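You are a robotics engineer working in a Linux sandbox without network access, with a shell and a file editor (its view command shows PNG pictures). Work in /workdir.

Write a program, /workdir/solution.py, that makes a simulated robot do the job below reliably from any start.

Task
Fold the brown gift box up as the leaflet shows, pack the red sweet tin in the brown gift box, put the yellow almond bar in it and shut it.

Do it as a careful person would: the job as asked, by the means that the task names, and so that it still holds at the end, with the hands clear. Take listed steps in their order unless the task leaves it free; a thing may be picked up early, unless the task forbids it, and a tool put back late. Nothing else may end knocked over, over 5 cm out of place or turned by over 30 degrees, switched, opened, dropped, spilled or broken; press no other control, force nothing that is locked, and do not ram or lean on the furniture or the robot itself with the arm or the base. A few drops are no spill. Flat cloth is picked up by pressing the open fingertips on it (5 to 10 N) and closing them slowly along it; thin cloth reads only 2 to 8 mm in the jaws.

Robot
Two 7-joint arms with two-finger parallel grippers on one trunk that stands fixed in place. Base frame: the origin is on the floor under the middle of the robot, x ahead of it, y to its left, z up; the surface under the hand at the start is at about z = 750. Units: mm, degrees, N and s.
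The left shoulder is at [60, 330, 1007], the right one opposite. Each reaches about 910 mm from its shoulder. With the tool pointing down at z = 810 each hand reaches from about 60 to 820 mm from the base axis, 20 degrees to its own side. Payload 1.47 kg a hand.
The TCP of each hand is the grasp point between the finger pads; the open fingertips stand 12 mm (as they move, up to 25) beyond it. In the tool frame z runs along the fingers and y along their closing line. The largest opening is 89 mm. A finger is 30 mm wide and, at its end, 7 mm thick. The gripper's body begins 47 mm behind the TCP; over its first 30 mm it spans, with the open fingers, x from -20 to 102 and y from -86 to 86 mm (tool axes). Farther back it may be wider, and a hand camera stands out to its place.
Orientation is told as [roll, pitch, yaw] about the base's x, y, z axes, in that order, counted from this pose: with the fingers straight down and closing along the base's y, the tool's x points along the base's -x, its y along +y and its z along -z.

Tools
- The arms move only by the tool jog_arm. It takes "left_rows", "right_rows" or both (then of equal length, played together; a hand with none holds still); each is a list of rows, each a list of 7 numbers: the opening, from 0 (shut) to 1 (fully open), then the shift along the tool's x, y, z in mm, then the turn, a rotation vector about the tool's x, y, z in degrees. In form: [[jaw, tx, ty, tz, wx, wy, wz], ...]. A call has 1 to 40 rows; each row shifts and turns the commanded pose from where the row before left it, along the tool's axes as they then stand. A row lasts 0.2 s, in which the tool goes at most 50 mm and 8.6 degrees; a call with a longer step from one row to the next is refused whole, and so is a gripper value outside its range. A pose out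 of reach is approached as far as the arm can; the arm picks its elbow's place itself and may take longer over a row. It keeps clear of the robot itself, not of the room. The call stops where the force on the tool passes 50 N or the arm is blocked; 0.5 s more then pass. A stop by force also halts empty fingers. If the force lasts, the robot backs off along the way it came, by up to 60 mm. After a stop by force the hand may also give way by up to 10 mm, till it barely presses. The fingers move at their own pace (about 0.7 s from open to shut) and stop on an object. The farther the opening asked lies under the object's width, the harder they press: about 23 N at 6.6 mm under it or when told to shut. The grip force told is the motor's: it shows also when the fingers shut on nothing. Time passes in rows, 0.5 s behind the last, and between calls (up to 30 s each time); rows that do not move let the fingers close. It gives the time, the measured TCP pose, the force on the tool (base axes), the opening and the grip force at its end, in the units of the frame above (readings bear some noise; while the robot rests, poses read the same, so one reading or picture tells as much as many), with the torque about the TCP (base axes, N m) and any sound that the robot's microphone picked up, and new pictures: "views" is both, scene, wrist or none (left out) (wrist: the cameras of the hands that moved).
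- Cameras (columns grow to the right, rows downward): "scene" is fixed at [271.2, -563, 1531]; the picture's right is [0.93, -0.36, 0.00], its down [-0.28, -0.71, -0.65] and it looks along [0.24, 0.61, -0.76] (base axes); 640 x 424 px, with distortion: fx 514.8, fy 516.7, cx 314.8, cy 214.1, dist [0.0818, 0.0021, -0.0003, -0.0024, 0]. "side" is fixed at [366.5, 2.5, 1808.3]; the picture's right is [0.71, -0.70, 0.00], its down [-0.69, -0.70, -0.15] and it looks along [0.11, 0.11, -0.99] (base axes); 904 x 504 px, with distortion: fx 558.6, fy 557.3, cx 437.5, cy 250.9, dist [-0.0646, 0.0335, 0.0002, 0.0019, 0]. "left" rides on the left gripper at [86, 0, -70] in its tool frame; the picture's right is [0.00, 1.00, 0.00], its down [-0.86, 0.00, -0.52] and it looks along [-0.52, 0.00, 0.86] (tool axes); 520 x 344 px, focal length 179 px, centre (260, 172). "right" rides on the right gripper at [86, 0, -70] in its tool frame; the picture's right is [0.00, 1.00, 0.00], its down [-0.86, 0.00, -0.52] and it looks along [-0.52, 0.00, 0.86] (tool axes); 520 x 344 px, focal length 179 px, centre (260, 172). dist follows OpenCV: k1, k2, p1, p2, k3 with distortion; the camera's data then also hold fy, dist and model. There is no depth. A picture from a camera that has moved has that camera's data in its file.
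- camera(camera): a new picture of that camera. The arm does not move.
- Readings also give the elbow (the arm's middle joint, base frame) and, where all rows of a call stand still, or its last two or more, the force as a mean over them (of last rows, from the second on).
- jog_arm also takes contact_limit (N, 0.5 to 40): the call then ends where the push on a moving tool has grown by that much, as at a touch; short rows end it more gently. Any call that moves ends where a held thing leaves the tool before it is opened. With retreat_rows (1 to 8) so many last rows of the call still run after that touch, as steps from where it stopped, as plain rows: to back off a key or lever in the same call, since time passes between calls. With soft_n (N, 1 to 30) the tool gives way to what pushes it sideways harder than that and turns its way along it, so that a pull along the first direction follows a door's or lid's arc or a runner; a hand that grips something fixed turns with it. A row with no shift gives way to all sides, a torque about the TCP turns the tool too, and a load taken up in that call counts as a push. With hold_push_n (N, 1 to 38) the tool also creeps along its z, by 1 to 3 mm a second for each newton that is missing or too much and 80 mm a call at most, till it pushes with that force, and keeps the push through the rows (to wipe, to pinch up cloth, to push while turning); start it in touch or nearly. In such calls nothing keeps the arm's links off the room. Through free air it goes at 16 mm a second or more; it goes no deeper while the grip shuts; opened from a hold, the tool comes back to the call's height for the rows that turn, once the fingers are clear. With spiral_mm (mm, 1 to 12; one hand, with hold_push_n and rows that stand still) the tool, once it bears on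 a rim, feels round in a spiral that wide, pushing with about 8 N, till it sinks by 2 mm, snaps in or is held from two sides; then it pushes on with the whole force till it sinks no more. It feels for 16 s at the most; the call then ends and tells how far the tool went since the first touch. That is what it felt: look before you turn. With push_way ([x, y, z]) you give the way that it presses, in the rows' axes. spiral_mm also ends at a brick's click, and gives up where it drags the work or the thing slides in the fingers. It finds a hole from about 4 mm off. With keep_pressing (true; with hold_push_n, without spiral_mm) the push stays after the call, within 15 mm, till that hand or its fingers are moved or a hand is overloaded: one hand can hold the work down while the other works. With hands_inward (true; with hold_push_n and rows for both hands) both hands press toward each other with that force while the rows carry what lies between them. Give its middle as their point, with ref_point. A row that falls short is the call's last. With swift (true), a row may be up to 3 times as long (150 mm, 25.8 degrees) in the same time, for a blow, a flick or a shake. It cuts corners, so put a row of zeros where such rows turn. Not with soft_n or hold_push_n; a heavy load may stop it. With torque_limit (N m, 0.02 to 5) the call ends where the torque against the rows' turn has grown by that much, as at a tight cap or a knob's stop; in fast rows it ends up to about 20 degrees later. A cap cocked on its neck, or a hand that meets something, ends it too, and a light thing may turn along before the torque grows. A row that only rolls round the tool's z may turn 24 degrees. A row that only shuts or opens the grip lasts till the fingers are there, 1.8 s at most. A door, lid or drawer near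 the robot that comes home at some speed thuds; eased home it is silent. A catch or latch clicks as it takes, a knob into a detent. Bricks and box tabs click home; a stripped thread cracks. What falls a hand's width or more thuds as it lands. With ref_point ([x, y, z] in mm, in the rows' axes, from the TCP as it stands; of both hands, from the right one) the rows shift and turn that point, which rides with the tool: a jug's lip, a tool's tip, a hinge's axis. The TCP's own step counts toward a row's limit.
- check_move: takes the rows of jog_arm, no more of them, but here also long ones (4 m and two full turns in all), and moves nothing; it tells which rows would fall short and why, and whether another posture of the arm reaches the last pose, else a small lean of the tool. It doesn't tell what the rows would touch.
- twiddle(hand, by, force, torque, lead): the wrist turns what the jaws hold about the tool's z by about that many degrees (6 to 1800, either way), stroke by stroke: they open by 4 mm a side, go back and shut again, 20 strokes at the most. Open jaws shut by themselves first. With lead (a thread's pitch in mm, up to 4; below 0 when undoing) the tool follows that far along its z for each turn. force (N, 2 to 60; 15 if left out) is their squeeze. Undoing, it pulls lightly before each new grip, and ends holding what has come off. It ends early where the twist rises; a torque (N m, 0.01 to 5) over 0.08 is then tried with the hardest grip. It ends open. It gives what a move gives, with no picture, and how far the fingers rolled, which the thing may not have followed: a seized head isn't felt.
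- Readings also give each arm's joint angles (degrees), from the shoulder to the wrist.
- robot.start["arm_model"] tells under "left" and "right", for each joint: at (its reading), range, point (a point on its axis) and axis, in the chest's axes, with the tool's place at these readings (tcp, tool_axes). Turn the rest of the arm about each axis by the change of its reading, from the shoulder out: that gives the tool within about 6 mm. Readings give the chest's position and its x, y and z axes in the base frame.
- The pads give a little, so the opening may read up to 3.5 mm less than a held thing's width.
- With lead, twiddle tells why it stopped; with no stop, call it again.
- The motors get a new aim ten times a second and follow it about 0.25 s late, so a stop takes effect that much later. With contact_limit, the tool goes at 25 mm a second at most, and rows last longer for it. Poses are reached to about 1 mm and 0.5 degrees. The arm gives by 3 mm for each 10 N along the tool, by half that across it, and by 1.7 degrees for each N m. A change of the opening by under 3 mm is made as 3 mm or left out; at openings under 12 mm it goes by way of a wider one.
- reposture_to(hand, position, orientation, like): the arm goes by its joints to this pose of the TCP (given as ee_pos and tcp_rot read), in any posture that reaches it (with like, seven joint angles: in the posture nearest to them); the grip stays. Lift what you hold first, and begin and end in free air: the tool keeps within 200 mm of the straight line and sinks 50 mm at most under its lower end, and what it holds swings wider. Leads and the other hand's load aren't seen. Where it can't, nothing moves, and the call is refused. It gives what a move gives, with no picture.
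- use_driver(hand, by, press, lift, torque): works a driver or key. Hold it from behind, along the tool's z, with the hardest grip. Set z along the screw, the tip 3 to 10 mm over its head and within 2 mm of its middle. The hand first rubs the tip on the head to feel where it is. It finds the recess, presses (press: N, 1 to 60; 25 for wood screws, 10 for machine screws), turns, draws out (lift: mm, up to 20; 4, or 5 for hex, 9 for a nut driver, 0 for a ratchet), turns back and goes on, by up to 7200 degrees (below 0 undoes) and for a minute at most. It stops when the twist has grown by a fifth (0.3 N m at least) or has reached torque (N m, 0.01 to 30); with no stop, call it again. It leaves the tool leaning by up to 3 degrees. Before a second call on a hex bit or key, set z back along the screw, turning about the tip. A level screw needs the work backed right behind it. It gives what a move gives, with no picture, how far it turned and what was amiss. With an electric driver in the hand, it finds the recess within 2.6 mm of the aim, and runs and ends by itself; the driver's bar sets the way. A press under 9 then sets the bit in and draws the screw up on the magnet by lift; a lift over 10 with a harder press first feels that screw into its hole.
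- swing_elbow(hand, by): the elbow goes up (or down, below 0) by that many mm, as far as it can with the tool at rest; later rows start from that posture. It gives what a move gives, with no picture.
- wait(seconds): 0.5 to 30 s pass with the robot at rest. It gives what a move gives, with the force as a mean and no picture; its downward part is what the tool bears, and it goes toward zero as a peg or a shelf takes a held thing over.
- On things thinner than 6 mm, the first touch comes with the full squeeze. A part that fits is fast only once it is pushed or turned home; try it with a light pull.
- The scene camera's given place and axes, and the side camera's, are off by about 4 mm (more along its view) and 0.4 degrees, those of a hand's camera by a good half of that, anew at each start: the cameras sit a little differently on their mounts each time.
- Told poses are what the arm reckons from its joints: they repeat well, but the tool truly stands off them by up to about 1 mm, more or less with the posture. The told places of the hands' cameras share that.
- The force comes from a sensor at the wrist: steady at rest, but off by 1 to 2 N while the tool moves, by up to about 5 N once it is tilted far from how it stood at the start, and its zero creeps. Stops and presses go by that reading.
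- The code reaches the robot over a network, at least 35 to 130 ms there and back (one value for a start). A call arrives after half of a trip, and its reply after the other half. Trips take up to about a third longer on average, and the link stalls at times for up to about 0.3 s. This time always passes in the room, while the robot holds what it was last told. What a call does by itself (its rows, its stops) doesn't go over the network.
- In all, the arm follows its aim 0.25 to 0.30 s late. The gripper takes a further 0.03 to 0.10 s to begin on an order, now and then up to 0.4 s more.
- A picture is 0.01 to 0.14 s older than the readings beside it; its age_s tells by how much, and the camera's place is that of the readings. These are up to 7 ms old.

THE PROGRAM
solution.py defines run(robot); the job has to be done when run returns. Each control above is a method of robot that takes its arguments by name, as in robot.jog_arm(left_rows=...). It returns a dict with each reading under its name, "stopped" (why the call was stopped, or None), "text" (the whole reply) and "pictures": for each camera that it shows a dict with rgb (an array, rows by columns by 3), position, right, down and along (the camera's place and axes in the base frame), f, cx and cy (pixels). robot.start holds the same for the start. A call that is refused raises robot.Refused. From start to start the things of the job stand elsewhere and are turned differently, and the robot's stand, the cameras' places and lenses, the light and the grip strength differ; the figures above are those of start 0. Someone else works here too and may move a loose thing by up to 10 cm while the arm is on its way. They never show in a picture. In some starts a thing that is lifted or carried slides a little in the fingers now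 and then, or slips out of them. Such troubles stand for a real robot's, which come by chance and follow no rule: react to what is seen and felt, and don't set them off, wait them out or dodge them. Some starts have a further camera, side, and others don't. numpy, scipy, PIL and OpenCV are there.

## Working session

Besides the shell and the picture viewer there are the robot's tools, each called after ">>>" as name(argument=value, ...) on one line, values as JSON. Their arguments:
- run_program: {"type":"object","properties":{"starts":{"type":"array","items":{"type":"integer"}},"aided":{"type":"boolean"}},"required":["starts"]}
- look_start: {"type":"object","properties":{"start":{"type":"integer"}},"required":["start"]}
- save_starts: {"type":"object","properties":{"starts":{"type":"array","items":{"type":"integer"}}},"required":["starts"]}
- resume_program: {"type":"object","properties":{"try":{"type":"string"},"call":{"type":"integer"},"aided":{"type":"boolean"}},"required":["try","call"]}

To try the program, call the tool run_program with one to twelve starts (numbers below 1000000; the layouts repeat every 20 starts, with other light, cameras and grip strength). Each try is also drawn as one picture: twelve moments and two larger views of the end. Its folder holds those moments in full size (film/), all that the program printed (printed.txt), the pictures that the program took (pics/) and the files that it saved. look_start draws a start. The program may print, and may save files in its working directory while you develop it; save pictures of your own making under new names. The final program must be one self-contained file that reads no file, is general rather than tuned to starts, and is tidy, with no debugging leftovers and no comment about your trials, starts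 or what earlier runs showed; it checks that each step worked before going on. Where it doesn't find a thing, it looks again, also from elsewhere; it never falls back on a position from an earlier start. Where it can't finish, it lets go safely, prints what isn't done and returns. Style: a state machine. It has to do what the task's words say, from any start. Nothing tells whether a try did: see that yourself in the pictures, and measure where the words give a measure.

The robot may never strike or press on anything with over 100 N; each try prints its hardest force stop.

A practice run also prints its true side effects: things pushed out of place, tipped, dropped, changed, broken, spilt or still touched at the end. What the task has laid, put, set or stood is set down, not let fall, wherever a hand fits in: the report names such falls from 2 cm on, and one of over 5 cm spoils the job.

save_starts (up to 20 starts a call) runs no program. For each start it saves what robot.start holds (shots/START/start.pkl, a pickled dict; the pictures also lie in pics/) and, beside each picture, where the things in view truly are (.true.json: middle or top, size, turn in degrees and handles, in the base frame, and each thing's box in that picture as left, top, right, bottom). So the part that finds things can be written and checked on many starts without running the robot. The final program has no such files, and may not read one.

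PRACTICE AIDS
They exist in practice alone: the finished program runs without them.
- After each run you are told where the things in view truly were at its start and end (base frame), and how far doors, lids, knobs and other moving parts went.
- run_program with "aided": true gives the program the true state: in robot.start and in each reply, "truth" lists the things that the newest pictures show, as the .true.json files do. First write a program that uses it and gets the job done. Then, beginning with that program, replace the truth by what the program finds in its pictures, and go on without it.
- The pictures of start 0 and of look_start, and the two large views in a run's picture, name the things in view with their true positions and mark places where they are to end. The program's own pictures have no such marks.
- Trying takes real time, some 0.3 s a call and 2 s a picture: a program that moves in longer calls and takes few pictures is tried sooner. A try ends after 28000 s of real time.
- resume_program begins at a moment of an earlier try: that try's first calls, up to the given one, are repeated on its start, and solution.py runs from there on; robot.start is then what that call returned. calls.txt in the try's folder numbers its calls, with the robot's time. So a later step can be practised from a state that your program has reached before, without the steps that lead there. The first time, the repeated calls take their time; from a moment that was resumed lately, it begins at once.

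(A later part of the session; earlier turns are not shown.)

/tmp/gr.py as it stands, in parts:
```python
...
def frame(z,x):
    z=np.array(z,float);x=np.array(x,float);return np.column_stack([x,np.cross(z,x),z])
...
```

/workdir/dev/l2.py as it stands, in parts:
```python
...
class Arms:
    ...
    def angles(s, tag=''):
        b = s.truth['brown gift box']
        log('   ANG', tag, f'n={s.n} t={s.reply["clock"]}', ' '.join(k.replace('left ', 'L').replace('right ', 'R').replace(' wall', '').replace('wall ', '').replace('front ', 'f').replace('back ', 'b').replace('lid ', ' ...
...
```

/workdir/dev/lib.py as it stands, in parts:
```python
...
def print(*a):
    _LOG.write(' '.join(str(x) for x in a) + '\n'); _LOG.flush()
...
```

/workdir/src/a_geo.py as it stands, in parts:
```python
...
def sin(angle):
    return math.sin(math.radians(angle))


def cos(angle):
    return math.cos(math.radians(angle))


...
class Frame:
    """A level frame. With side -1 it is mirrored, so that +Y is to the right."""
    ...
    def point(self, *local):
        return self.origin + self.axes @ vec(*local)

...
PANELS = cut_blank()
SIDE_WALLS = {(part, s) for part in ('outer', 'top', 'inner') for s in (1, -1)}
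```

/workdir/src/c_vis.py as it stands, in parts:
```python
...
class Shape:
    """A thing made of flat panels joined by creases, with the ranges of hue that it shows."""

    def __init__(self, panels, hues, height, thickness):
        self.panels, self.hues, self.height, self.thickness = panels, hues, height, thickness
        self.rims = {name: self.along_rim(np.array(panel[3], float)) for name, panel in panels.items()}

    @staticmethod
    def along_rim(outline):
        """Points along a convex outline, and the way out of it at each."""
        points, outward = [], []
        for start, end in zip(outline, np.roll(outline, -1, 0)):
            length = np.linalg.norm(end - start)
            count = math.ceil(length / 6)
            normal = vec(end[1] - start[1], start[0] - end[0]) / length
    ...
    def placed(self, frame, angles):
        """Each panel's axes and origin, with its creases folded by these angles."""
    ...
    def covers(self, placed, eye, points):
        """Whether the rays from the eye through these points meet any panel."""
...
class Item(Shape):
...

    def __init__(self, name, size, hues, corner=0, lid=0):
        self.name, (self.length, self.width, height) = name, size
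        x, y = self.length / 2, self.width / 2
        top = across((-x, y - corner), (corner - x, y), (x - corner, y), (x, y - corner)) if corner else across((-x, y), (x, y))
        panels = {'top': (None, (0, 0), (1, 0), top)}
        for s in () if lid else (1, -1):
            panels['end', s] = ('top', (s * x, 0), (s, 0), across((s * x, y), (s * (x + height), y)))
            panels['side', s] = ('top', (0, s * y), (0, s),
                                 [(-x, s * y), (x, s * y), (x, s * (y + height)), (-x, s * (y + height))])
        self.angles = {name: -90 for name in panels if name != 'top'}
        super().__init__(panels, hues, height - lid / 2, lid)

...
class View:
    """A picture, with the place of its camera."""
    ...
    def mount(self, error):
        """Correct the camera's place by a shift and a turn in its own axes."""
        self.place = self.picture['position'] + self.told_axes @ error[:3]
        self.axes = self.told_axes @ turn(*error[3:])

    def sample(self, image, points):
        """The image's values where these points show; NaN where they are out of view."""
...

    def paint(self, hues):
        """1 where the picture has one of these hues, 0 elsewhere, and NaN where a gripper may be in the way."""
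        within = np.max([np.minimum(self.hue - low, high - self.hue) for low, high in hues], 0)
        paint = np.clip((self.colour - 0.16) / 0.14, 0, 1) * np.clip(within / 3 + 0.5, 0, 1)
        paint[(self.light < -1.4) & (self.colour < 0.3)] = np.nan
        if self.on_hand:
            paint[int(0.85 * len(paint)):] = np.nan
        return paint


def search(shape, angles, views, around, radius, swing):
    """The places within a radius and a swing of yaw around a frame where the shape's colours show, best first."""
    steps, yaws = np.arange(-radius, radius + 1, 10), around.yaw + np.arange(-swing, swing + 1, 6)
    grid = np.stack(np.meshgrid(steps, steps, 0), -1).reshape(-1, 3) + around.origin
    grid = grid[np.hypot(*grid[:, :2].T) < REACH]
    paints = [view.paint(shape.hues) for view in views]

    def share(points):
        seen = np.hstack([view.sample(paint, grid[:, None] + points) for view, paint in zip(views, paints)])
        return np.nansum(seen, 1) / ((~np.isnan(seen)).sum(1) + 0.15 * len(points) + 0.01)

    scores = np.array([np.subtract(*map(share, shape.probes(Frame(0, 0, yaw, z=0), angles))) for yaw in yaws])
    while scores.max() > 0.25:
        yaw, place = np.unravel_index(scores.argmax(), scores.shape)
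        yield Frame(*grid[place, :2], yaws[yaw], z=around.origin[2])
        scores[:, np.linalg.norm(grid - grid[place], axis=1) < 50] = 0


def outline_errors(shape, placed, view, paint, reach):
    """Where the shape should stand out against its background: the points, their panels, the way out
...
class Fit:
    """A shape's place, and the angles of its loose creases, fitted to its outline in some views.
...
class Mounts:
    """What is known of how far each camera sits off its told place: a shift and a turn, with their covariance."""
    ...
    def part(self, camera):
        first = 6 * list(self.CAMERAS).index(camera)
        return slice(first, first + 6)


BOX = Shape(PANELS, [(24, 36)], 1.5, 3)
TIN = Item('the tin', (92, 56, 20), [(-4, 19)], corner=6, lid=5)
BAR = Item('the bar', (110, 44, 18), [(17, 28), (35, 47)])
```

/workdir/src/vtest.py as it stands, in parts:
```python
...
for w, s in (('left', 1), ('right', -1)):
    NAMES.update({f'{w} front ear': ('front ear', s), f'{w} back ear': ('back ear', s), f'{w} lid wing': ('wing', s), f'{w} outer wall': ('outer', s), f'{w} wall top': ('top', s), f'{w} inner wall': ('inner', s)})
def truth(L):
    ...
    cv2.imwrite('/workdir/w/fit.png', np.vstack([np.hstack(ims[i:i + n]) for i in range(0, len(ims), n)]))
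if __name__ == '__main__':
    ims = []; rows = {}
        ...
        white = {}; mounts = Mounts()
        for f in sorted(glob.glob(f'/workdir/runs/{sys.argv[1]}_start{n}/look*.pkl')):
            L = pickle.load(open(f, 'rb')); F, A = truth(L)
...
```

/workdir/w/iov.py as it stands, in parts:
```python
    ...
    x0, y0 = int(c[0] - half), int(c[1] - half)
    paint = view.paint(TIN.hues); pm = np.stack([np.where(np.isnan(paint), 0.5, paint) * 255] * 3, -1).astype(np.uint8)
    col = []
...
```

View /workdir/w/iov.png

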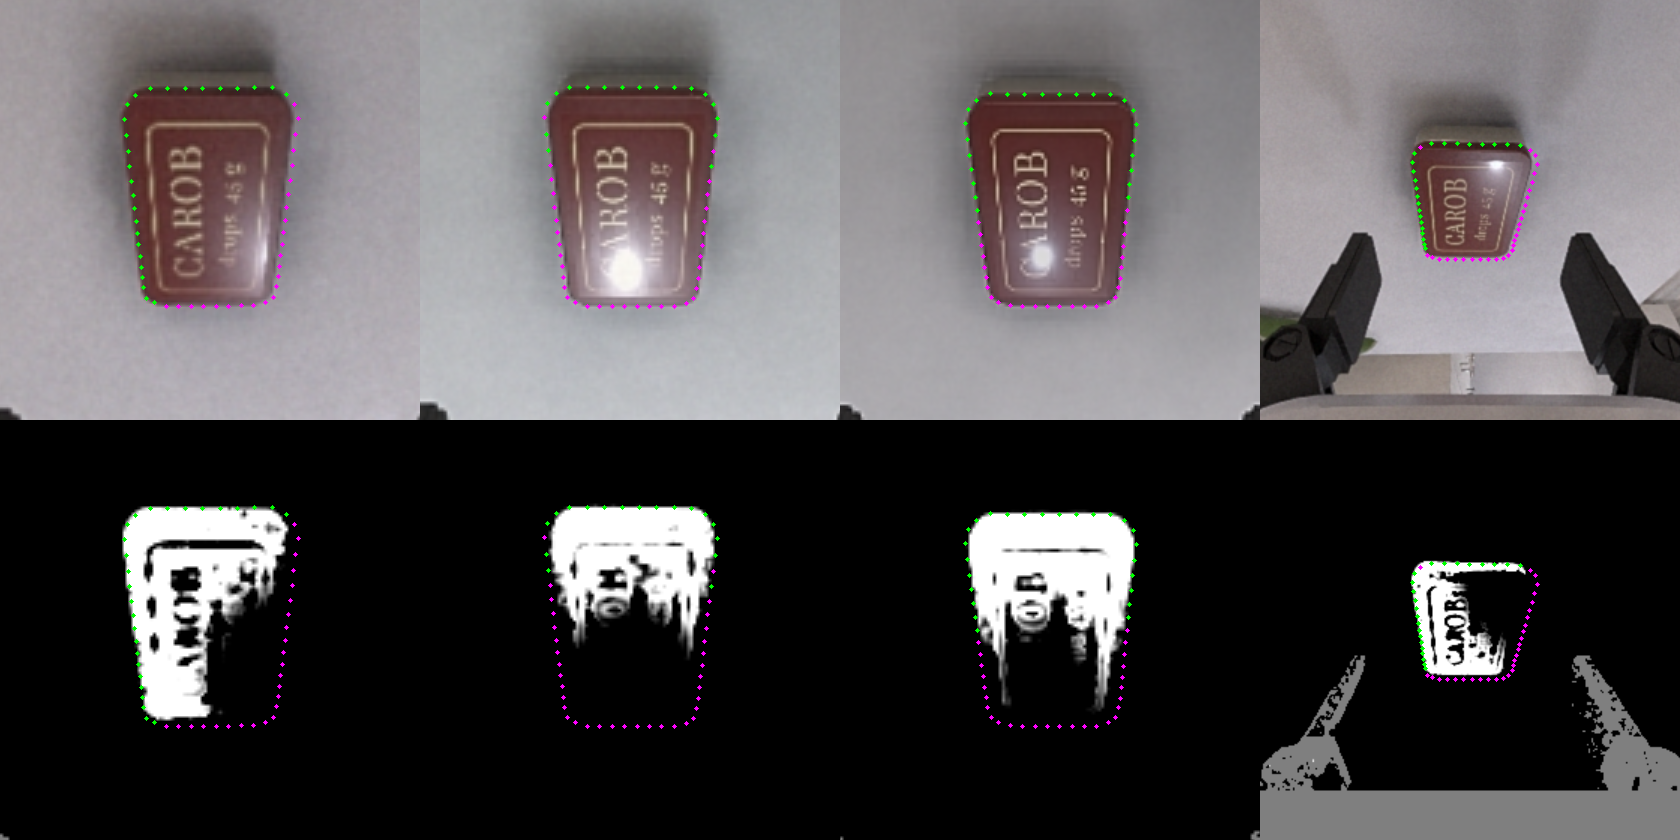

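```bash
cd /workdir && cat > w/icol.py <<'EOF'
import sys, pickle, glob, os
exec(open('/workdir/src/a_geo.py').read()); exec(open('/workdir/src/c_vis.py').read()); exec(open('/workdir/src/c_eyes.py').read())
np.set_printoptions(precision=2, suppress=True, linewidth=200)
for f in sorted(glob.glob('runs/040_start*/item*.pkl')):
    d = pickle.load(open(f, 'rb'))
    if len(d['pics']) > 1: continue
    mounts = Mounts(*d['mounts']); (cam, pic), = d['pics'].items()
    view = View(cam, pic, d['whites'].get(cam)); view.mount(mounts.errors[mounts.part(cam)])
    t = d['truth']['red sweet tin']
    if np.hypot(*(np.array(t['centre'][:2]) - d['around'][:2])) > 25: continue
    fr = Frame(t['centre'][0], t['centre'][1], t['yaw'], z=d['around'][2])
    rim, out = TIN.rims['top']
    red, green = view.colour * np.cos(np.radians(view.hue)), view.colour * np.sin(np.radians(view.hue))
    def st(pts, im, q): return np.nanpercentile(view.sample(im, np.array([fr.point(*p, 20) for p in pts])), q)
    print(f[9:], 'in r-g', st(rim - 3 * out, red - green, [5, 25, 75]), 'g', st(rim - 3 * out, green, [5, 25, 75, 95]), 'out r-g', st(rim + 5 * out, red - green, [5, 50, 95]), 'g', st(rim + 5 * out, green, [5, 50, 95]))
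EOF
python3 w/icol.py
```

```text
start100/item194.pkl in r-g [0.08 0.16 0.5 ] g [-0.07 -0.05  0.01  0.03] out r-g [-0.04 -0.03  0.03] g [-0.06 -0.04  0.08]
start100/item203.pkl in r-g [0.07 0.15 0.49] g [-0.06 -0.06  0.01  0.03] out r-g [-0.04 -0.03  0.03] g [-0.06 -0.04  0.09]
start100/item205.pkl in r-g [0.05 0.08 0.46] g [-0.07 -0.06 -0.01  0.02] out r-g [-0.04 -0.03  0.13] g [-0.05 -0.04  0.08]
start100/item215.pkl in r-g [0.08 0.16 0.5 ] g [-0.07 -0.06  0.02  0.05] out r-g [-0.04 -0.03  0.04] g [-0.06 -0.04  0.08]
start100/item224.pkl in r-g [0.07 0.15 0.5 ] g [-0.07 -0.06  0.02  0.06] out r-g [-0.04 -0.02  0.03] g [-0.06 -0.04  0.09]
start103/item191.pkl in r-g [0.09 0.17 0.4 ] g [-0.01 -0.    0.02  0.04] out r-g [-0.    0.    0.03] g [-0.01 -0.01  0.07]
start103/item193.pkl in r-g [0.14 0.17 0.33] g [-0.    0.    0.01  0.02] out r-g [-0.    0.    0.07] g [-0.01 -0.    0.07]
start103/item202.pkl in r-g [0.48 0.65 0.8 ] g [0.1  0.14 0.28 0.32] out r-g [0.11 0.27 0.63] g [0.01 0.13 0.41]
start104/item197.pkl in r-g [0.26 0.33 0.58] g [-0.05 -0.02  0.05  0.07] out r-g [-0.01  0.    0.03] g [-0.03 -0.01  0.07]
start104/item199.pkl in r-g [0.1  0.18 0.4 ] g [-0.07 -0.05 -0.    0.03] out r-g [-0.02 -0.    0.13] g [-0.02 -0.01  0.08]
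start104/item208.pkl in r-g [0.59 0.69 0.81] g [0.09 0.14 0.28 0.38] out r-g [0.1  0.28 0.76] g [0.03 0.21 0.49]
start105/item196.pkl in r-g [0.21 0.29 0.48] g [-0.03 -0.02  0.01  0.03] out r-g [-0.03 -0.01  0.05] g [-0.03 -0.02  0.07]
start105/item198.pkl in r-g [0.13 0.18 0.42] g [-0.04 -0.02  0.    0.02] out r-g [-0.02 -0.01  0.24] g [-0.03 -0.02  0.05]
start105/item207.pkl in r-g [0.45 0.57 0.73] g [0.08 0.11 0.24 0.27] out r-g [0.08 0.21 0.62] g [-0.    0.12  0.38]
start106/item214.pkl in r-g [0.08 0.13 0.44] g [-0.05 -0.04 -0.    0.02] out r-g [-0.02 -0.02  0.05] g [-0.04 -0.03  0.07]
start106/item223.pkl in r-g [0.08 0.14 0.44] g [-0.05 -0.04 -0.01  0.03] out r-g [-0.03 -0.01  0.04] g [-0.04 -0.03  0.07]
start106/item232.pkl in r-g [0.08 0.15 0.44] g [-0.05 -0.04  0.01  0.03] out r-g [-0.03 -0.01  0.05] g [-0.04 -0.02  0.06]
start107/item196.pkl in r-g [0.24 0.36 0.51] g [0.02 0.03 0.04 0.06] out r-g [-0.    0.    0.02] g [-0.01 -0.    0.05]
start107/item198.pkl in r-g [0.18 0.31 0.49] g [0.01 0.02 0.04 0.06] out r-g [-0.    0.    0.06] g [-0.01 -0.    0.08]
start107/item207.pkl in r-g [0.37 0.56 0.81] g [0.08 0.12 0.29 0.35] out r-g [0.1  0.23 0.75] g [0.01 0.14 0.44]
start109/item275.pkl in r-g [0.09 0.14 0.45] g [-0.06 -0.05 -0.01  0.01] out r-g [-0.03 -0.02  0.03] g [-0.04 -0.03  0.07]
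start109/item284.pkl in r-g [0.07 0.14 0.44] g [-0.06 -0.05 -0.01  0.01] out r-g [-0.03 -0.02  0.04] g [-0.04 -0.03  0.09]
start109/item293.pkl in r-g [0.08 0.13 0.42] g [-0.06 -0.05 -0.01 -0.  ] out r-g [-0.03 -0.02  0.04] g [-0.04 -0.03  0.09]
start110/item192.pkl in r-g [0.22 0.31 0.47] g [-0.06 -0.03  0.03  0.04] out r-g [-0.02 -0.01  0.03] g [-0.03 -0.02  0.06]
start110/item194.pkl in r-g [0.13 0.15 0.4 ] g [-0.07 -0.05  0.    0.01] out r-g [-0.03 -0.01  0.05] g [-0.03 -0.02  0.09]
start110/item203.pkl in r-g [0.4  0.55 0.74] g [0.1  0.13 0.3  0.34] out r-g [0.07 0.21 0.81] g [0.04 0.17 0.41]
start112/item207.pkl in r-g [0.2  0.26 0.48] g [0.03 0.04 0.05 0.05] out r-g [0.   0.01 0.02] g [-0.01  0.    0.05]
start112/item209.pkl in r-g [0.17 0.24 0.48] g [0.03 0.04 0.05 0.05] out r-g [0.   0.01 0.04] g [-0.    0.    0.08]
start112/item218.pkl in r-g [0.49 0.6  0.78] g [0.05 0.09 0.23 0.27] out r-g [0.08 0.23 0.57] g [0.01 0.13 0.37]
start116/item199.pkl in r-g [0.08 0.13 0.4 ] g [0.04 0.04 0.06 0.07] out r-g [-0.    0.    0.03] g [0.01 0.01 0.08]
start116/item201.pkl in r-g [0.09 0.11 0.33] g [0.01 0.02 0.05 0.06] out r-g [-0.   0.   0.1] g [0.01 0.01 0.08]
start116/item210.pkl in r-g [0.34 0.53 0.79] g [0.11 0.15 0.34 0.4 ] out r-g [0.1  0.25 0.8 ] g [0.04 0.16 0.45]
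start116/item224.pkl in r-g [0.07 0.12 0.39] g [0.03 0.04 0.06 0.07] out r-g [-0.    0.    0.04] g [0.01 0.01 0.08]
start116/item226.pkl in r-g [0.1  0.12 0.32] g [0.01 0.02 0.05 0.06] out r-g [-0.    0.    0.09] g [0.01 0.01 0.08]
start116/item235.pkl in r-g [0.29 0.51 0.76] g [0.12 0.17 0.34 0.39] out r-g [0.08 0.25 0.8 ] g [0.05 0.21 0.45]
start118/item191.pkl in r-g [0.21 0.27 0.55] g [-0.06 -0.05  0.02  0.03] out r-g [-0.02 -0.01  0.04] g [-0.03 -0.02  0.07]
start118/item200.pkl in r-g [0.19 0.26 0.55] g [-0.06 -0.05  0.01  0.03] out r-g [-0.02 -0.01  0.04] g [-0.03 -0.02  0.08]
start118/item209.pkl in r-g [0.18 0.27 0.52] g [-0.06 -0.05  0.01  0.03] out r-g [-0.02 -0.01  0.03] g [-0.03 -0.02  0.07]
start118/item218.pkl in r-g [0.18 0.27 0.53] g [-0.06 -0.05  0.01  0.03] out r-g [-0.02 -0.01  0.03] g [-0.03 -0.02  0.07]
```

```bash
cd /workdir && cp -r src bak/src_ctx7 && python3 - <<'EOF'
import re
p='src/c_vis.py'; s=open(p).read()
s=s.replace('''    """A thing made of flat panels joined by creases, with the ranges of hue that it shows."""

    def __init__(self, panels, hues, height, thickness):
        self.panels, self.hues, self.height, self.thickness = panels, hues, height, thickness
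''','''    """A thing made of flat panels joined by creases, with the ranges of hue that it shows
    and the faintest that its colour gets."""

    def __init__(self, panels, hues, height, thickness, faintest=0.16):
        self.panels, self.hues, self.height, self.thickness, self.faintest = panels, hues, height, thickness, faintest
''')
s=s.replace("def __init__(self, name, size, hues, corner=0, lid=0):","def __init__(self, name, size, hues, corner=0, lid=0, **colour):")
s=s.replace("super().__init__(panels, hues, height - lid / 2, lid)","super().__init__(panels, hues, height - lid / 2, lid, **colour)")
s=s.replace('''    def paint(self, hues):
        """1 where the picture has one of these hues, 0 elsewhere, and NaN where a gripper may be in the way."""
        within = np.max([np.minimum(self.hue - low, high - self.hue) for low, high in hues], 0)
        paint = np.clip((self.colour - 0.16) / 0.14, 0, 1) * np.clip(within / 3 + 0.5, 0, 1)
''','''    def paint(self, shape):
        """1 where the picture has the shape's colour, 0 elsewhere, and NaN where a gripper may be in the way."""
        within = np.max([np.minimum(self.hue - low, high - self.hue) for low, high in shape.hues], 0)
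        paint = np.clip((self.colour / shape.faintest - 1) / 0.875, 0, 1) * np.clip(within / 3 + 0.5, 0, 1)
''')
s=s.replace("view.paint(shape.hues)","view.paint(shape)")
s=s.replace("[(-4, 19)], corner=6, lid=5)","[(-65, 19)], corner=6, lid=5, faintest=0.06)")
open(p,'w').write(s)
EOF
sed -i 's/view.paint(TIN.hues)/view.paint(TIN)/' w/iov.py
python3 src/itest.py 'runs/040_start*/item*.pkl' | grep tin; python3 src/stest.py | cut -d'|' -f1,2
```

```text
start100/item194.pkl the tin h=188 z=750 [ 1.5 -0.6 0.5]43/52 [ 1.5 -0.6 0.5]43/52
start100/item203.pkl the tin h=188 z=750 [ 1.4 -0.5 0.6]42/52 [ 1.4 -0.5 0.6]42/52
start100/item205.pkl the tin h=112 z=750 [ 1.4 -1.2 -0.3]43/52 [ 1.4 -1.2 -0.3]43/52
start100/item215.pkl the tin h=187 z=750 [ 1.3 -0.4 0.7]42/52 [ 1.3 -0.4 0.7]42/52
start100/item224.pkl the tin h=187 z=750 [ 1.9 -0.5 0.7]41/51 [ 1.9 -0.5 0.7]41/51
start103/item191.pkl the tin h=187 z=750 [-0.8 -0.2 -0.4]52/52 [-0.8 -0.2 -0.4]52/52
start103/item193.pkl the tin h=112 z=750 [-1. -0.6 -0.1]52/52 [-1. -0.6 -0.2]52/52
start103/item202.pkl the tin h=79 z=824 [-0.6 -0.5 -0.1]25/39 [-0.6 -0.5 -0.1]25/39
start104/item197.pkl the tin h=183 z=750 [-1.5 -0.4 0.4]52/52 [-1.5 -0.4 0.4]52/52
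start104/item199.pkl the tin h=109 z=750 [-1.7 -1.5 0.3]52/52 [-1.7 -1.5 0.3]52/52
start104/item208.pkl the tin h=75 z=824 [ -1.7 -10.1 -0.2]24/42 [-1.5 -1. 0.6]29/43
start105/item196.pkl the tin h=186 z=750 [-0.9 -1.5 -0. ]52/52 [-0.9 -1.5 -0. ]52/52
start105/item198.pkl the tin h=111 z=750 [-1.2 -1.6 0.3]52/52 [-1.2 -1.6 0.2]52/52
start105/item207.pkl the tin h=76 z=825 [-1.2 2.8 -9. ]20/46 [-0.9 -0.8 -0.1]27/37
start106/item214.pkl the tin h=183 z=750 [ 1.4 -0.7 0.9]41/52 [ 1.4 -0.7 0.9]41/52
start106/item223.pkl the tin h=182 z=750 [ 1.4 -0.1 0.7]41/52 [ 1.4 -0.1 0.7]41/52
start106/item232.pkl the tin h=182 z=750 [1.7 0.4 0.8]41/52 [1.7 0.4 0.8]41/52
start107/item196.pkl the tin h=186 z=750 [-1.1 -0. -0. ]52/52 [-1.1 -0. -0.1]52/52
start107/item198.pkl the tin h=110 z=750 [-1.2 -0.2 0.1]52/52 [-1.2 -0.2 0.1]52/52
start107/item207.pkl the tin h=76 z=825 [-2.4 0.4 0.2]27/38 [-2.3 0.5 -0.2]28/37
start109/item275.pkl the tin h=191 z=750 [-0.8 -0.4 0.5]43/52 [-0.8 -0.4 0.5]43/52
start109/item284.pkl the tin h=191 z=750 [-0.6 -1.5 0.4]42/52 [-0.6 -1.5 0.5]43/52
start109/item293.pkl the tin h=190 z=750 [-0.3 -0.8 0.5]41/52 [-0.3 -0.9 0.7]41/52
start110/item192.pkl the tin h=183 z=750 [ 0.4 0.4 -0.2]52/52 [ 0.4 0.4 -0.2]52/52
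start110/item194.pkl the tin h=106 z=750 [ 0.5 -0.2 -0.2]47/52 [ 0.5 -0.2 -0.1]46/52
start110/item203.pkl the tin h=74 z=825 [-1.9 -1.9 -0.6]30/40 [-1.9 -1.9 -0.6]30/40
start112/item207.pkl the tin h=188 z=750 [ 0.1 0.9 -0.4]52/52 [ 0.1 0.9 -0.4]52/52
start112/item209.pkl the tin h=113 z=750 [-0.3 0.4 -0.2]52/52 [-0.3 0.4 -0.2]52/52
start112/item218.pkl the tin h=78 z=824 [-1.7 -4.7 9.9]18/46 [-0.7 0.4 -0.4]30/40
start116/item199.pkl the tin h=186 z=750 [ 0.4 -0.6 -0. ]49/52 [ 0.4 -0.6 -0. ]49/52
start116/item201.pkl the tin h=111 z=750 [ 0.3 -0.9 0. ]52/52 [ 0.3 -0.9 0. ]52/52
start116/item210.pkl the tin h=77 z=825 [-2.1 -0.8 0.1]24/37 [-2.1 -0.9 -0.2]24/37
start116/item224.pkl the tin h=186 z=750 [ 0.4 -1.2 0.2]49/52 [ 0.4 -1.2 0.2]49/52
start116/item226.pkl the tin h=112 z=750 [ 0.4 -0.8 0.1]52/52 [ 0.4 -0.8 0.1]52/52
start116/item235.pkl the tin h=77 z=825 [-2.9 -1.9 -0.5]19/41 [-2.8 -1.5 0.1]24/41
start118/item191.pkl the tin h=189 z=750 [-0. -0.4 -0.1]52/52 [-0. -0.4 -0.1]52/52
start118/item200.pkl the tin h=188 z=750 [ 0.2 -0.7 0. ]52/52 [ 0.2 -0.7 0. ]52/52
start118/item209.pkl the tin h=187 z=750 [ 0.4 -0.4 -0. ]52/52 [ 0.4 -0.4 -0. ]52/52
start118/item218.pkl the tin h=188 z=750 [ 0.6 -0.1 -0.1]52/52 [ 0.6 -0.1 -0.1]52/52
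0 | ri[-2 -4 -1]52/52 ri[-2 -4 -1]52/52 ri[-2 -5 0]52/52 le[-3 -4 0]52/52 si[ 0 -4 -1]40/41 BAD si[481 316]19/51 
1 | sc[-7 3 0]52/52 sc[-7 4 0]52/52 sc[-6 -2 0]27/52 ri[-5 -2 0]42/43 ri[-4 -2 0]42/43 ri[-18 -8 62]19/38 le[-4 4 1]50/52 si[-2 -5 -1]39/46 si[ 8 -3 -38]15/46 BAD si[530 258]20/52 
2 | sc[ 1 -10 -1]52/52 sc[ 1 -12 -1]52/52 sc[ 1 -8 -1]52/52 ri[ 0 -3 -1]52/52 ri[ 0 -4 -1]52/52 le[ 0 -2 0]52/52 le[-4 25 0]24/52 si[ 0 0 -2]39/40 si[ 0 -1 -3]39/39 si[ 14 13 -89]6/42 BAD ri[818 187]11/28 
3 | sc[ -2 -23 -1]52/52 ri[ 1 -6 -1]52/52 ri[ 1 -5 0]52/52 ri[ 1 -7 -2]52/52 le[ 0 -2 0]52/52 le[ 0 -2 0]52/52 le[ 1 -19 0]24/52 si[-4 -5 0]52/52 si[-4 -4 -1]52/52 si[-4 -7 -1]52/52 BAD sc[591 181]52/52 
4 | sc[-1 0 0]52/52 sc[-4 15 0]25/52 sc[ 4 -17 1]23/52 ri[-5 -9 0]52/52 ri[-5 -9 0]52/52 le[ 1 -3 0]52/52 le[ 1 -3 0]52/52 le[ 1 -3 0]52/52 si[0 2 0]52/52 si[0 0 0]52/52 si[-20 20 -90]19/49 BAD ri[820 143]7/29 
5 | sc[-7 23 0]52/52 sc[-8 20 0]52/52 ri[ 0 -4 0]52/52 ri[ 0 -4 0]52/52 le[-1 -2 -1]52/52 le[-2 -2 -1]52/52 si[ 1 -5 1]52/52 BAD sc[493 443]52/52 
6 | sc[-1 1 1]52/52 sc[-1 2 1]48/52 ri[ 1 4 -1]52/52 ri[1 4 0]52/52 le[-3 -4 0]52/52 le[-3 -4 -1]52/52 si[ 6 -4 0]32/52 BAD ri[791 260]15/33 
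7 | sc[-2 -8 -1]52/52 sc[-1 -5 0]52/52 sc[ -2 -10 -2]52/52 ri[ 4 7 -2]39/41 ri[ 5 8 -2]39/41 ri[-14 -7 88]22/41 le[2 2 1]52/52 le[3 3 0]52/52 le[ 1 -17 1]22/52 si[ 3 -5 -2]48/48 si[ 6 21 0]20/43 BAD si[554 222]23/52 
8 | sc[-3 2 0]52/52 sc[-3 2 0]52/52 sc[ -2 -18 -1]23/52 ri[-4 -7 -1]52/52 ri[-4 -7 -2]52/52 ri[-4 -6 -2]52/52 le[ 3 -2 0]52/52 le[ 3 -2 -1]52/52 le[ 4 -1 0]52/52 si[-4 -3 0]52/52 si[-4 -4 0]52/52 si[-4 -2 0]52/52 BAD 
9 | sc[ 0 11 0]52/52 ri[ 0 -5 0]47/47 ri[ 0 -4 1]48/48 ri[ 0 -5 -1]47/47 le[-2 -3 0]52/52 le[-2 -3 0]52/52 le[-2 -3 1]52/52 si[ 2 -7 -1]36/39 BAD sc[537 350]17/52 
10 | sc[ 0 -9 0]52/52 sc[-1 1 0]26/52 ri[-4 -4 -2]52/52 ri[-4 -3 -2]52/52 ri[-4 -4 -2]52/52 le[-3 -4 0]52/52 le[-3 -4 0]52/52 si[ 0 -4 -1]39/43 BAD si[564 316]23/52 
11 | sc[-2 -8 -2]52/52 sc[ -2 -11 -2]52/52 sc[-2 -5 -2]52/52 ri[ 0 -1 -2]52/52 ri[-1 -1 -2]52/52 le[ 0 -2 -1]52/52 le[ 0 -2 -1]52/52 BAD le[732 360]13/28 
12 | sc[10 -5 1]52/52 sc[ 9 16 0]25/52 ri[-1 -5 -1]52/52 le[0 2 0]52/52 le[0 3 0]52/52 si[-3 -3 0]52/52 si[-3 -2 0]52/52 BAD ri[785 218]27/52 
13 | sc[3 5 0]52/52 sc[4 3 0]31/52 sc[ 0 18 1]25/52 ri[ 1 -5 0]52/52 ri[ 1 -4 1]52/52 le[ 4 -2 0]52/52 le[ 4 -2 0]52/52 BAD le[500 260]17/52 
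14 | sc[0 2 0]52/52 sc[ 0 -1 1]52/52 sc[1 4 1]52/52 le[-2 -1 1]52/52 le[-2 -1 0]52/52 le[-2 -1 1]52/52 BAD si[560 276]17/52 
15 | sc[-1 -4 -1]52/52 sc[-1 -5 0]52/52 sc[-1 -1 0]27/52 ri[ 0 3 -1]52/52 ri[ 0 3 -2]52/52 ri[ 0 4 -1]52/52 le[ 0 1 -1]52/52 le[ 0 1 -2]52/52 le[ 0 1 -1]52/52 si[ 4 -4 -1]52/52 si[ 4 -2 -1]52/52 si[ 4 -6 -1]52/52 BAD 
16 | sc[ 0 -4 0]52/52 sc[-2 11 1]25/52 sc[ 1 -17 0]25/52 ri[ 2 -1 -1]39/39 ri[ 2 -1 -1]38/38 ri[ 2 -2 -1]39/39 le[ 0 -4 0]52/52 le[ 0 -4 0]52/52 le[-3 25 1]24/52 si[-3 3 0]52/52 si[-3 4 0]52/52 si[-3 2 -1]52/52 BAD 
17 | sc[9 5 1]52/52 sc[9 6 1]52/52 sc[11 -2 0]25/52 ri[ 0 -4 4]12/13 ri[-15 -25 -85]12/13 le[0 2 0]52/52 le[ 0 1 -1]52/52 le[0 2 0]52/52 si[-3 -3 0]52/52 si[-3 -2 0]52/52 si[-3 -3 0]52/52 BAD ri[632 239]2/45 
18 | sc[ 0 -13 1]52/52 sc[ -1 -12 1]52/52 sc[ 0 -15 0]52/52 ri[ -4 -13 -1]52/52 ri[ -4 -12 0]52/52 ri[ -4 -14 0]52/52 le[-4 -4 1]52/52 le[-4 -4 1]52/52 si[-2 -4 -1]52/52 si[-2 -2 -1]52/52 BAD si[548 275]19/52 
19 | sc[ 6 10 0]52/52 sc[ 6 11 0]52/52 ri[-1 -8 1]52/52 ri[-1 -7 1]52/52 le[-3 1 0]52/52 si[ 1 -4 0]52/52 si[ 1 -3 0]52/52 BAD le[770 288]24/52 
```

```bash
cd /workdir && grep -n "BOX\|^--\|TROUBLE" runs/040_start117/log.txt | tail -22 | cut -c1-170; cat > w/bov.py <<'EOF'
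import sys, pickle, glob, os
exec(open('/workdir/src/a_geo.py').read()); exec(open('/workdir/src/c_vis.py').read()); exec(open('/workdir/src/c_eyes.py').read())
from PIL import Image
np.set_printoptions(precision=1, suppress=True, linewidth=200)
d = pickle.load(open(sys.argv[1], 'rb')); mounts = Mounts(*d['mounts'])
views = [View(c, p, d['whites'].get(c)) for c, p in d['pics'].items()]
for v in views: v.mount(mounts.errors[mounts.part(v.camera)])
around = Frame(*d['around'])
print({k: round(t['now']) for k, t in d['truth'].items() if 'now' in t})
def fitted(frame, angles):
    loose = {name: 10 if name in angles and name not in SIDE_WALLS else 2 for name in PANELS if name != 'floor'}
    return Fit(BOX, views, frame, angles, loose, mounts)
rows = []
for k, o in enumerate(d['outcomes']):
    fit = fitted(around, o); print(k, {n: round(a) for n, a in o.items()}, fit.matched, fit.expected, fit.score, {n: round(fit.angles[n]) for n in o})
    if k not in eval(sys.argv[2]): continue
    row = []
    for v in views:
        pic = v.picture; v.mount(fit.mounts.errors[mounts.part(v.camera)])
        def px(P):
            l = (P - v.place) @ v.axes; x, y = (l[..., :2] / l[..., 2:]).T
            k1, k2, p1, p2, k3 = pic.get('dist', np.zeros(5)); r2 = x * x + y * y; b = 1 + r2 * (k1 + r2 * k2)
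            return np.c_[x * b * pic['f'] + pic['cx'], y * b * pic.get('fy', pic['f']) + pic['cy']]
        pts, names, pixel, err = outline_errors(BOX, BOX.placed(fit.frame, fit.angles), v, v.paint(BOX), 4)
        K = 1 if v.on_hand else 1.6; c = np.array([260, 172]) if v.on_hand else px(fit.frame.point(0, 0, 40)[None])[0]
        x0, y0 = c[0] - 260 / K, c[1] - 172 / K
        big = cv2.warpAffine(np.ascontiguousarray(pic['rgb']), np.float32([[K, 0, -x0 * K], [0, K, -y0 * K]]), (520, 344))
        for p, e in zip(px(pts), err):
            cv2.circle(big, tuple(((p - (x0, y0)) * K).astype(int)), 1, (0, 255, 0) if abs(e) < 2 else (0, 0, 255) if np.isnan(e) else (255, 0, 255), -1)
        row.append(big)
    rows.append(np.hstack(row))
Image.fromarray(np.vstack(rows)).save('/workdir/w/bov.png')
EOF
python3 w/bov.py runs/040_start117/look125.pkl '(0,1)'
```

```text
99:-- fold_ears 1
101:   BOX [498.7  -3.4  -2.6] err [-0.3 -1.4 -0.6] 840/1041 
108:-- check_ears 1
109:   BOX [498.5  -3.2  -2.5] err [-0.5 -1.2 -0.5] 749/925 ('front ear', 1)=0
110:   BOX [498.4  -3.2  -2.5] err [-0.6 -1.2 -0.5] 748/924 ('back ear', 1)=90
111:-- fold_ears 1
113:   BOX [499.   -3.9  -2.5] err [ 0.  -1.9 -0.5] 848/1006 
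120:-- check_ears 1
121:   BOX [498.5  -4.   -2.5] err [-0.5 -2.  -0.5] 734/900 ('front ear', 1)=-0
122:   BOX [498.4  -4.   -2.5] err [-0.6 -2.  -0.5] 714/883 ('back ear', 1)=90
123:-- fold_ears 1
125:   BOX [499.   -4.5  -2.5] err [-0.  -2.5 -0.5] 844/997 
132:-- check_ears 1
133:   BOX [498.6  -4.7  -2.5] err [-0.4 -2.7 -0.5] 755/932 ('front ear', 1)=0
134:   BOX [498.5  -4.6  -2.5] err [-0.5 -2.6 -0.5] 746/909 ('back ear', 1)=90
135:-- fold_ears 1
137:   BOX [498.9  -5.   -2.5] err [-0.1 -3.  -0.5] 818/975 
144:-- check_ears 1
145:   BOX [498.5  -4.8  -2.5] err [-0.5 -2.8 -0.5] 741/899 ('front ear', 1)=-0
146:   BOX [498.5  -4.8  -2.5] err [-0.5 -2.8 -0.5] 741/899 ('back ear', 1)=90
147:-- fold_ears 1
149:   BOX [498.8  -5.1  -2.5] err [-0.2 -3.1 -0.5] 836/988 
{'right front ear': 86, 'left front ear': 92, 'front wall': 90, 'right wall top': 0, 'right outer wall': 0, 'right inner wall': 0, 'left wall top': 0, 'left inner wall': 0, 'left outer wall': 0, 'right back ear': 88, 'left back ear': 90, 'right lid wing': 0, 'left lid wing': 6, 'back wall': 83, 'lid': 0, 'tuck flap': 0}
0 {'front': 90, 'back': 82, ('wing', 1): 9, ('back ear', 1): 85, ('back ear', -1): 88, ('front ear', -1): 90, ('front ear', 1): 88} 696 839 624.5 {'front': 91, 'back': 83, ('wing', 1): 7, ('back ear', 1): 89, ('back ear', -1): 90, ('front ear', -1): 90, ('front ear', 1): 89}
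1 {'front': 90, 'back': 82, ('wing', 1): 9, ('back ear', 1): 85, ('back ear', -1): 88, ('front ear', -1): 90, ('front ear', 1): -5} 748 928 658.0 {'front': 91, 'back': 83, ('wing', 1): 7, ('back ear', 1): 90, ('back ear', -1): 90, ('front ear', -1): 90, ('front ear', 1): 0}
2 {'front': 90, 'back': 82, ('wing', 1): 9, ('back ear', 1): 85, ('back ear', -1): 88, ('front ear', -1): 90, ('front ear', 1): 40} 719 872 642.5 {'front': 91, 'back': 83, ('wing', 1): 7, ('back ear', 1): 90, ('back ear', -1): 90, ('front ear', -1): 90, ('front ear', 1): 40}
```

View /workdir/w/bov.png

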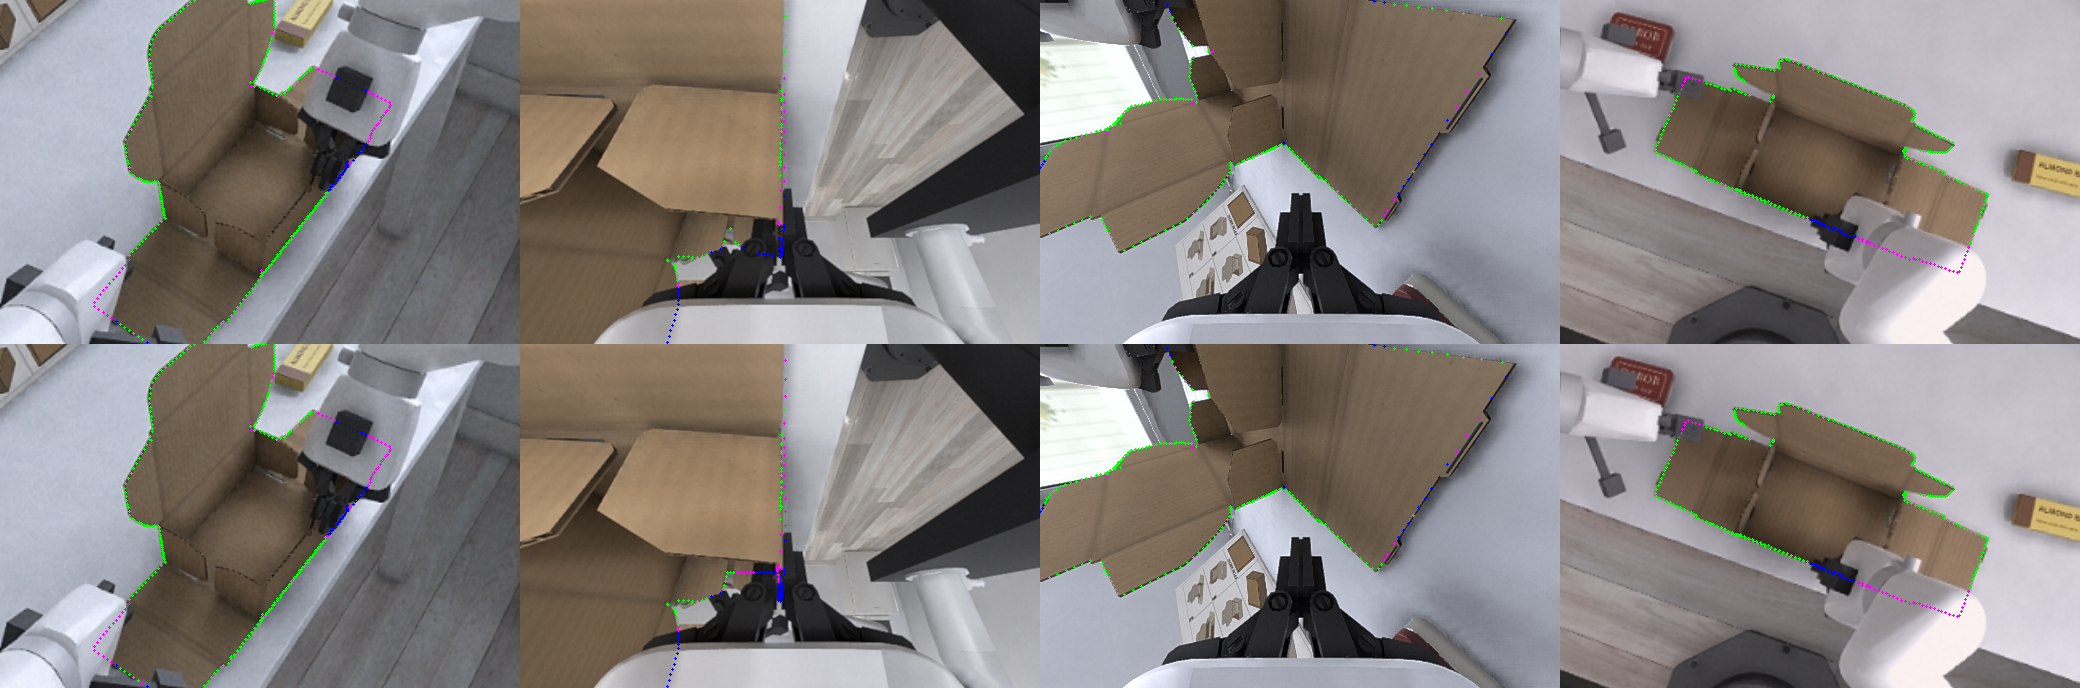

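```bash
cd /workdir && cat > w/rv.py <<'EOF'
import sys, pickle, glob, os
exec(open('/workdir/src/a_geo.py').read()); exec(open('/workdir/src/c_vis.py').read()); exec(open('/workdir/src/c_eyes.py').read())
NAMES = {'front': 'front wall', 'back': 'back wall', 'lid': 'lid', 'tuck': 'tuck flap'}
for s, w in ((1, 'left'), (-1, 'right')):
    NAMES.update({('front ear', s): f'{w} front ear', ('back ear', s): f'{w} back ear', ('wing', s): f'{w} lid wing', ('outer', s): f'{w} outer wall', ('top', s): f'{w} wall top', ('inner', s): f'{w} inner wall'})
def load(f):
    d = pickle.load(open(f, 'rb')); mounts = Mounts(*d['mounts'])
    views = [View(c, p, d['whites'].get(c)) for c, p in d['pics'].items()]
    true = {k: d['truth'][n]['now'] for k, n in NAMES.items() if n in d['truth']}
    return d, mounts, views, true
def fitted(views, mounts, frame, angles):
    loose = {name: 10 if name in angles and name not in SIDE_WALLS else 2 for name in PANELS if name != 'floor'}
    return Fit(BOX, views, frame, angles, loose, mounts)
def only(views, a, b):
    """card seen where a has it and b has not"""
    pa, pb = BOX.placed(a.frame, a.angles), BOX.placed(b.frame, b.angles); out = []
    pts = np.vstack([origin + (BOX.rims[n][0].mean(0) * (1 - k) + BOX.rims[n][0] * k) @ axes[:, :2].T for n, (axes, origin) in pa.items() for k in (0.9, 0.7, 0.4)])
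    seen = miss = 0
    for v in views:
        v.mount(a.mounts.errors[a.mounts.part(v.camera)])
        p = v.sample(v.paint(BOX), pts[~BOX.covers(pb, v.place, pts)])
        seen += np.nansum(p); miss += np.nansum(1 - p)
    return f'{seen:.0f}/{miss:.0f}'
if __name__ == '__main__':
  for run in sys.argv[1:]:
    prev = None
    for f in sorted(glob.glob(run + '/look*.pkl')):
        d, mounts, views, true = load(f); around = Frame(*d['around'])
        if len(d['outcomes']) < 2: continue
        base = fitted(views, mounts, around, d['outcomes'][0]); out = f[9:-4]
        for o in d['outcomes'][1:]:
            k = [n for n in o if o[n] != d['outcomes'][0].get(n)]
            if not k: continue
            r = fitted(views, mounts, base.frame, o); k = k[0]
            out += f" | {k} true {true.get(k, 0):.0f} exp {base.angles[k]:.0f} riv {r.angles[k]:.0f} dm {r.matched - base.matched} dx {(r.expected - r.matched) - (base.expected - base.matched)} E {only(views, base, r)} R {only(views, r, base)}"
        print(out.replace("'", ''), flush=True)
EOF
python3 w/rv.py runs/040_start117 runs/040_start106 runs/040_start103 | cut -c1-330
```

```text
start117/look014 | front true 0 exp 1 riv 1 dm 0 dx 0 E 0/0 R 0/0
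start117/look032 | front true 76 exp 76 riv -1 dm -220 dx 199 E 246/62 R 36/1134 | front true 76 exp 76 riv 76 dm -2 dx -2 E 0/0 R 0/0
start117/look051 | back true 38 exp 38 riv -3 dm -305 dx 361 E 1158/0 R 6/755
start117/look066 | back true 97 exp 96 riv 3 dm -533 dx 528 E 1145/13 R 19/4080 | back true 97 exp 96 riv 33 dm -529 dx 460 E 1061/9 R 27/3754 | back true 97 exp 96 riv 79 dm -383 dx 355 E 660/3 R 49/2264
start117/look087 | (front ear, -1) true 86 exp 90 riv 1 dm 24 dx 27 E 62/2 R 0/0 | (front ear, -1) true 86 exp 90 riv 40 dm 16 dx 16 E 23/0 R 0/0
start117/look110 | (front ear, 1) true 87 exp 89 riv 0 dm 29 dx 12 E 96/0 R 0/0 | (front ear, 1) true 87 exp 89 riv 40 dm 34 dx 33 E 16/0 R 0/0
start117/look125 | (front ear, 1) true 92 exp 89 riv 0 dm 52 dx 37 E 19/0 R 0/0 | (front ear, 1) true 92 exp 89 riv 40 dm 23 dx 10 E 16/0 R 0/0
start117/look140 | (front ear, 1) true 95 exp 89 riv -0 dm 21 dx 22 E 68/0 R 0/0 | (front ear, 1) true 95 exp 89 riv 40 dm 23 dx 12 E 16/0 R 0/0
start117/look155 | (front ear, 1) true 97 exp 89 riv 0 dm 41 dx 20 E 58/0 R 0/0 | (front ear, 1) true 97 exp 89 riv 40 dm 25 dx 7 E 16/0 R 0/0
start117/look170 | (front ear, 1) true 98 exp 89 riv -0 dm 27 dx 18 E 57/0 R 0/0 | (front ear, 1) true 98 exp 89 riv 40 dm 24 dx 8 E 16/0 R 0/0
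start106/look014 | front true 0 exp 2 riv 2 dm 0 dx 0 E 0/0 R 0/0
start106/look032 | front true 77 exp 77 riv -19 dm -102 dx 180 E 418/146 R 30/692 | front true 77 exp 77 riv 77 dm 3 dx -1 E 0/0 R 0/0
start106/look051 | back true 36 exp 36 riv -2 dm -254 dx 335 E 1052/1 R 9/1093
start106/look066 | back true 96 exp 95 riv 4 dm -548 dx 562 E 910/10 R 37/4495 | back true 96 exp 95 riv 36 dm -534 dx 477 E 896/30 R 24/4100 | back true 96 exp 95 riv 75 dm -351 dx 397 E 766/2 R 61/2375
start106/look088 | (front ear, -1) true 84 exp 90 riv 0 dm -4 dx 29 E 27/2 R 1/45 | (front ear, -1) true 84 exp 90 riv 43 dm -21 dx 18 E 23/0 R 1/8
start106/look111 | (front ear, 1) true 85 exp 88 riv 2 dm -13 dx 42 E 50/0 R 1/93 | (front ear, 1) true 85 exp 88 riv 40 dm 0 dx 8 E 15/0 R 0/0
start106/look120 | (outer, 1) true 0 exp 16 riv 0 dm 121 dx -99 E 5/107 R 123/70
start106/look144 | (outer, 1) true 19 exp 19 riv 2 dm -118 dx 124 E 75/0 R 5/208
start106/look174 | (outer, -1) true 18 exp 18 riv 1 dm -98 dx 95 E 131/1 R 11/71
start106/look193
start106/look211 | tuck true 62 exp 62 riv 10 dm -68 dx 90 E 95/0 R 7/56 | tuck true 62 exp 62 riv 57 dm -7 dx 0 E 0/0 R 6/5
start103/look014 | front true 0 exp 2 riv 2 dm 0 dx 0 E 0/0 R 0/0
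start103/look032 | front true 75 exp 75 riv -1 dm -132 dx 159 E 266/93 R 15/1111 | front true 75 exp 75 riv 75 dm 0 dx -2 E 0/0 R 0/0
start103/look051 | back true 35 exp 36 riv 35 dm 1 dx 1 E 0/0 R 0/0
start103/look066 | back true 95 exp 95 riv -3 dm -349 dx 541 E 1182/48 R 20/4049 | back true 95 exp 95 riv 36 dm -342 dx 443 E 1250/60 R 38/3740 | back true 95 exp 95 riv 78 dm -221 dx 395 E 1021/80 R 62/2408
start103/look087 | (front ear, -1) true 87 exp 86 riv 0 dm 17 dx 14 E 35/1 R 0/0 | (front ear, -1) true 87 exp 86 riv 41 dm -3 dx 13 E 25/0 R 0/0
start103/look110 | (front ear, 1) true 86 exp 89 riv 0 dm 11 dx 17 E 19/0 R 0/0 | (front ear, 1) true 86 exp 89 riv 40 dm 2 dx 9 E 19/0 R 0/0
start103/look119 | (outer, 1) true 19 exp 19 riv 1 dm -106 dx 101 E 158/0 R 5/101
start103/look151 | (outer, -1) true 19 exp 19 riv 1 dm -110 dx 101 E 89/0 R 2/135
start103/look170
start103/look188 | tuck true 60 exp 60 riv 20 dm -26 dx 21 E 23/0 R 4/54 | tuck true 60 exp 60 riv 55 dm -2 dx -6 E 0/0 R 4/4
start103/look247 | tuck true 103 exp 100 riv 99 dm 3 dx -3 E 0/0 R 0/0
start103/look256 | tuck true 89 exp 91 riv 61 dm -424 dx 183 E 0/0 R 4/1616 | tuck true 89 exp 91 riv 83 dm -376 dx 65 E 0/0 R 1/655 | tuck true 89 exp 91 riv 88 dm -423 dx 72 E 0/0 R 1/527 | tuck true 89 exp 91 riv 91 dm -3 dx 3 E 0/0 R 0/0
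```

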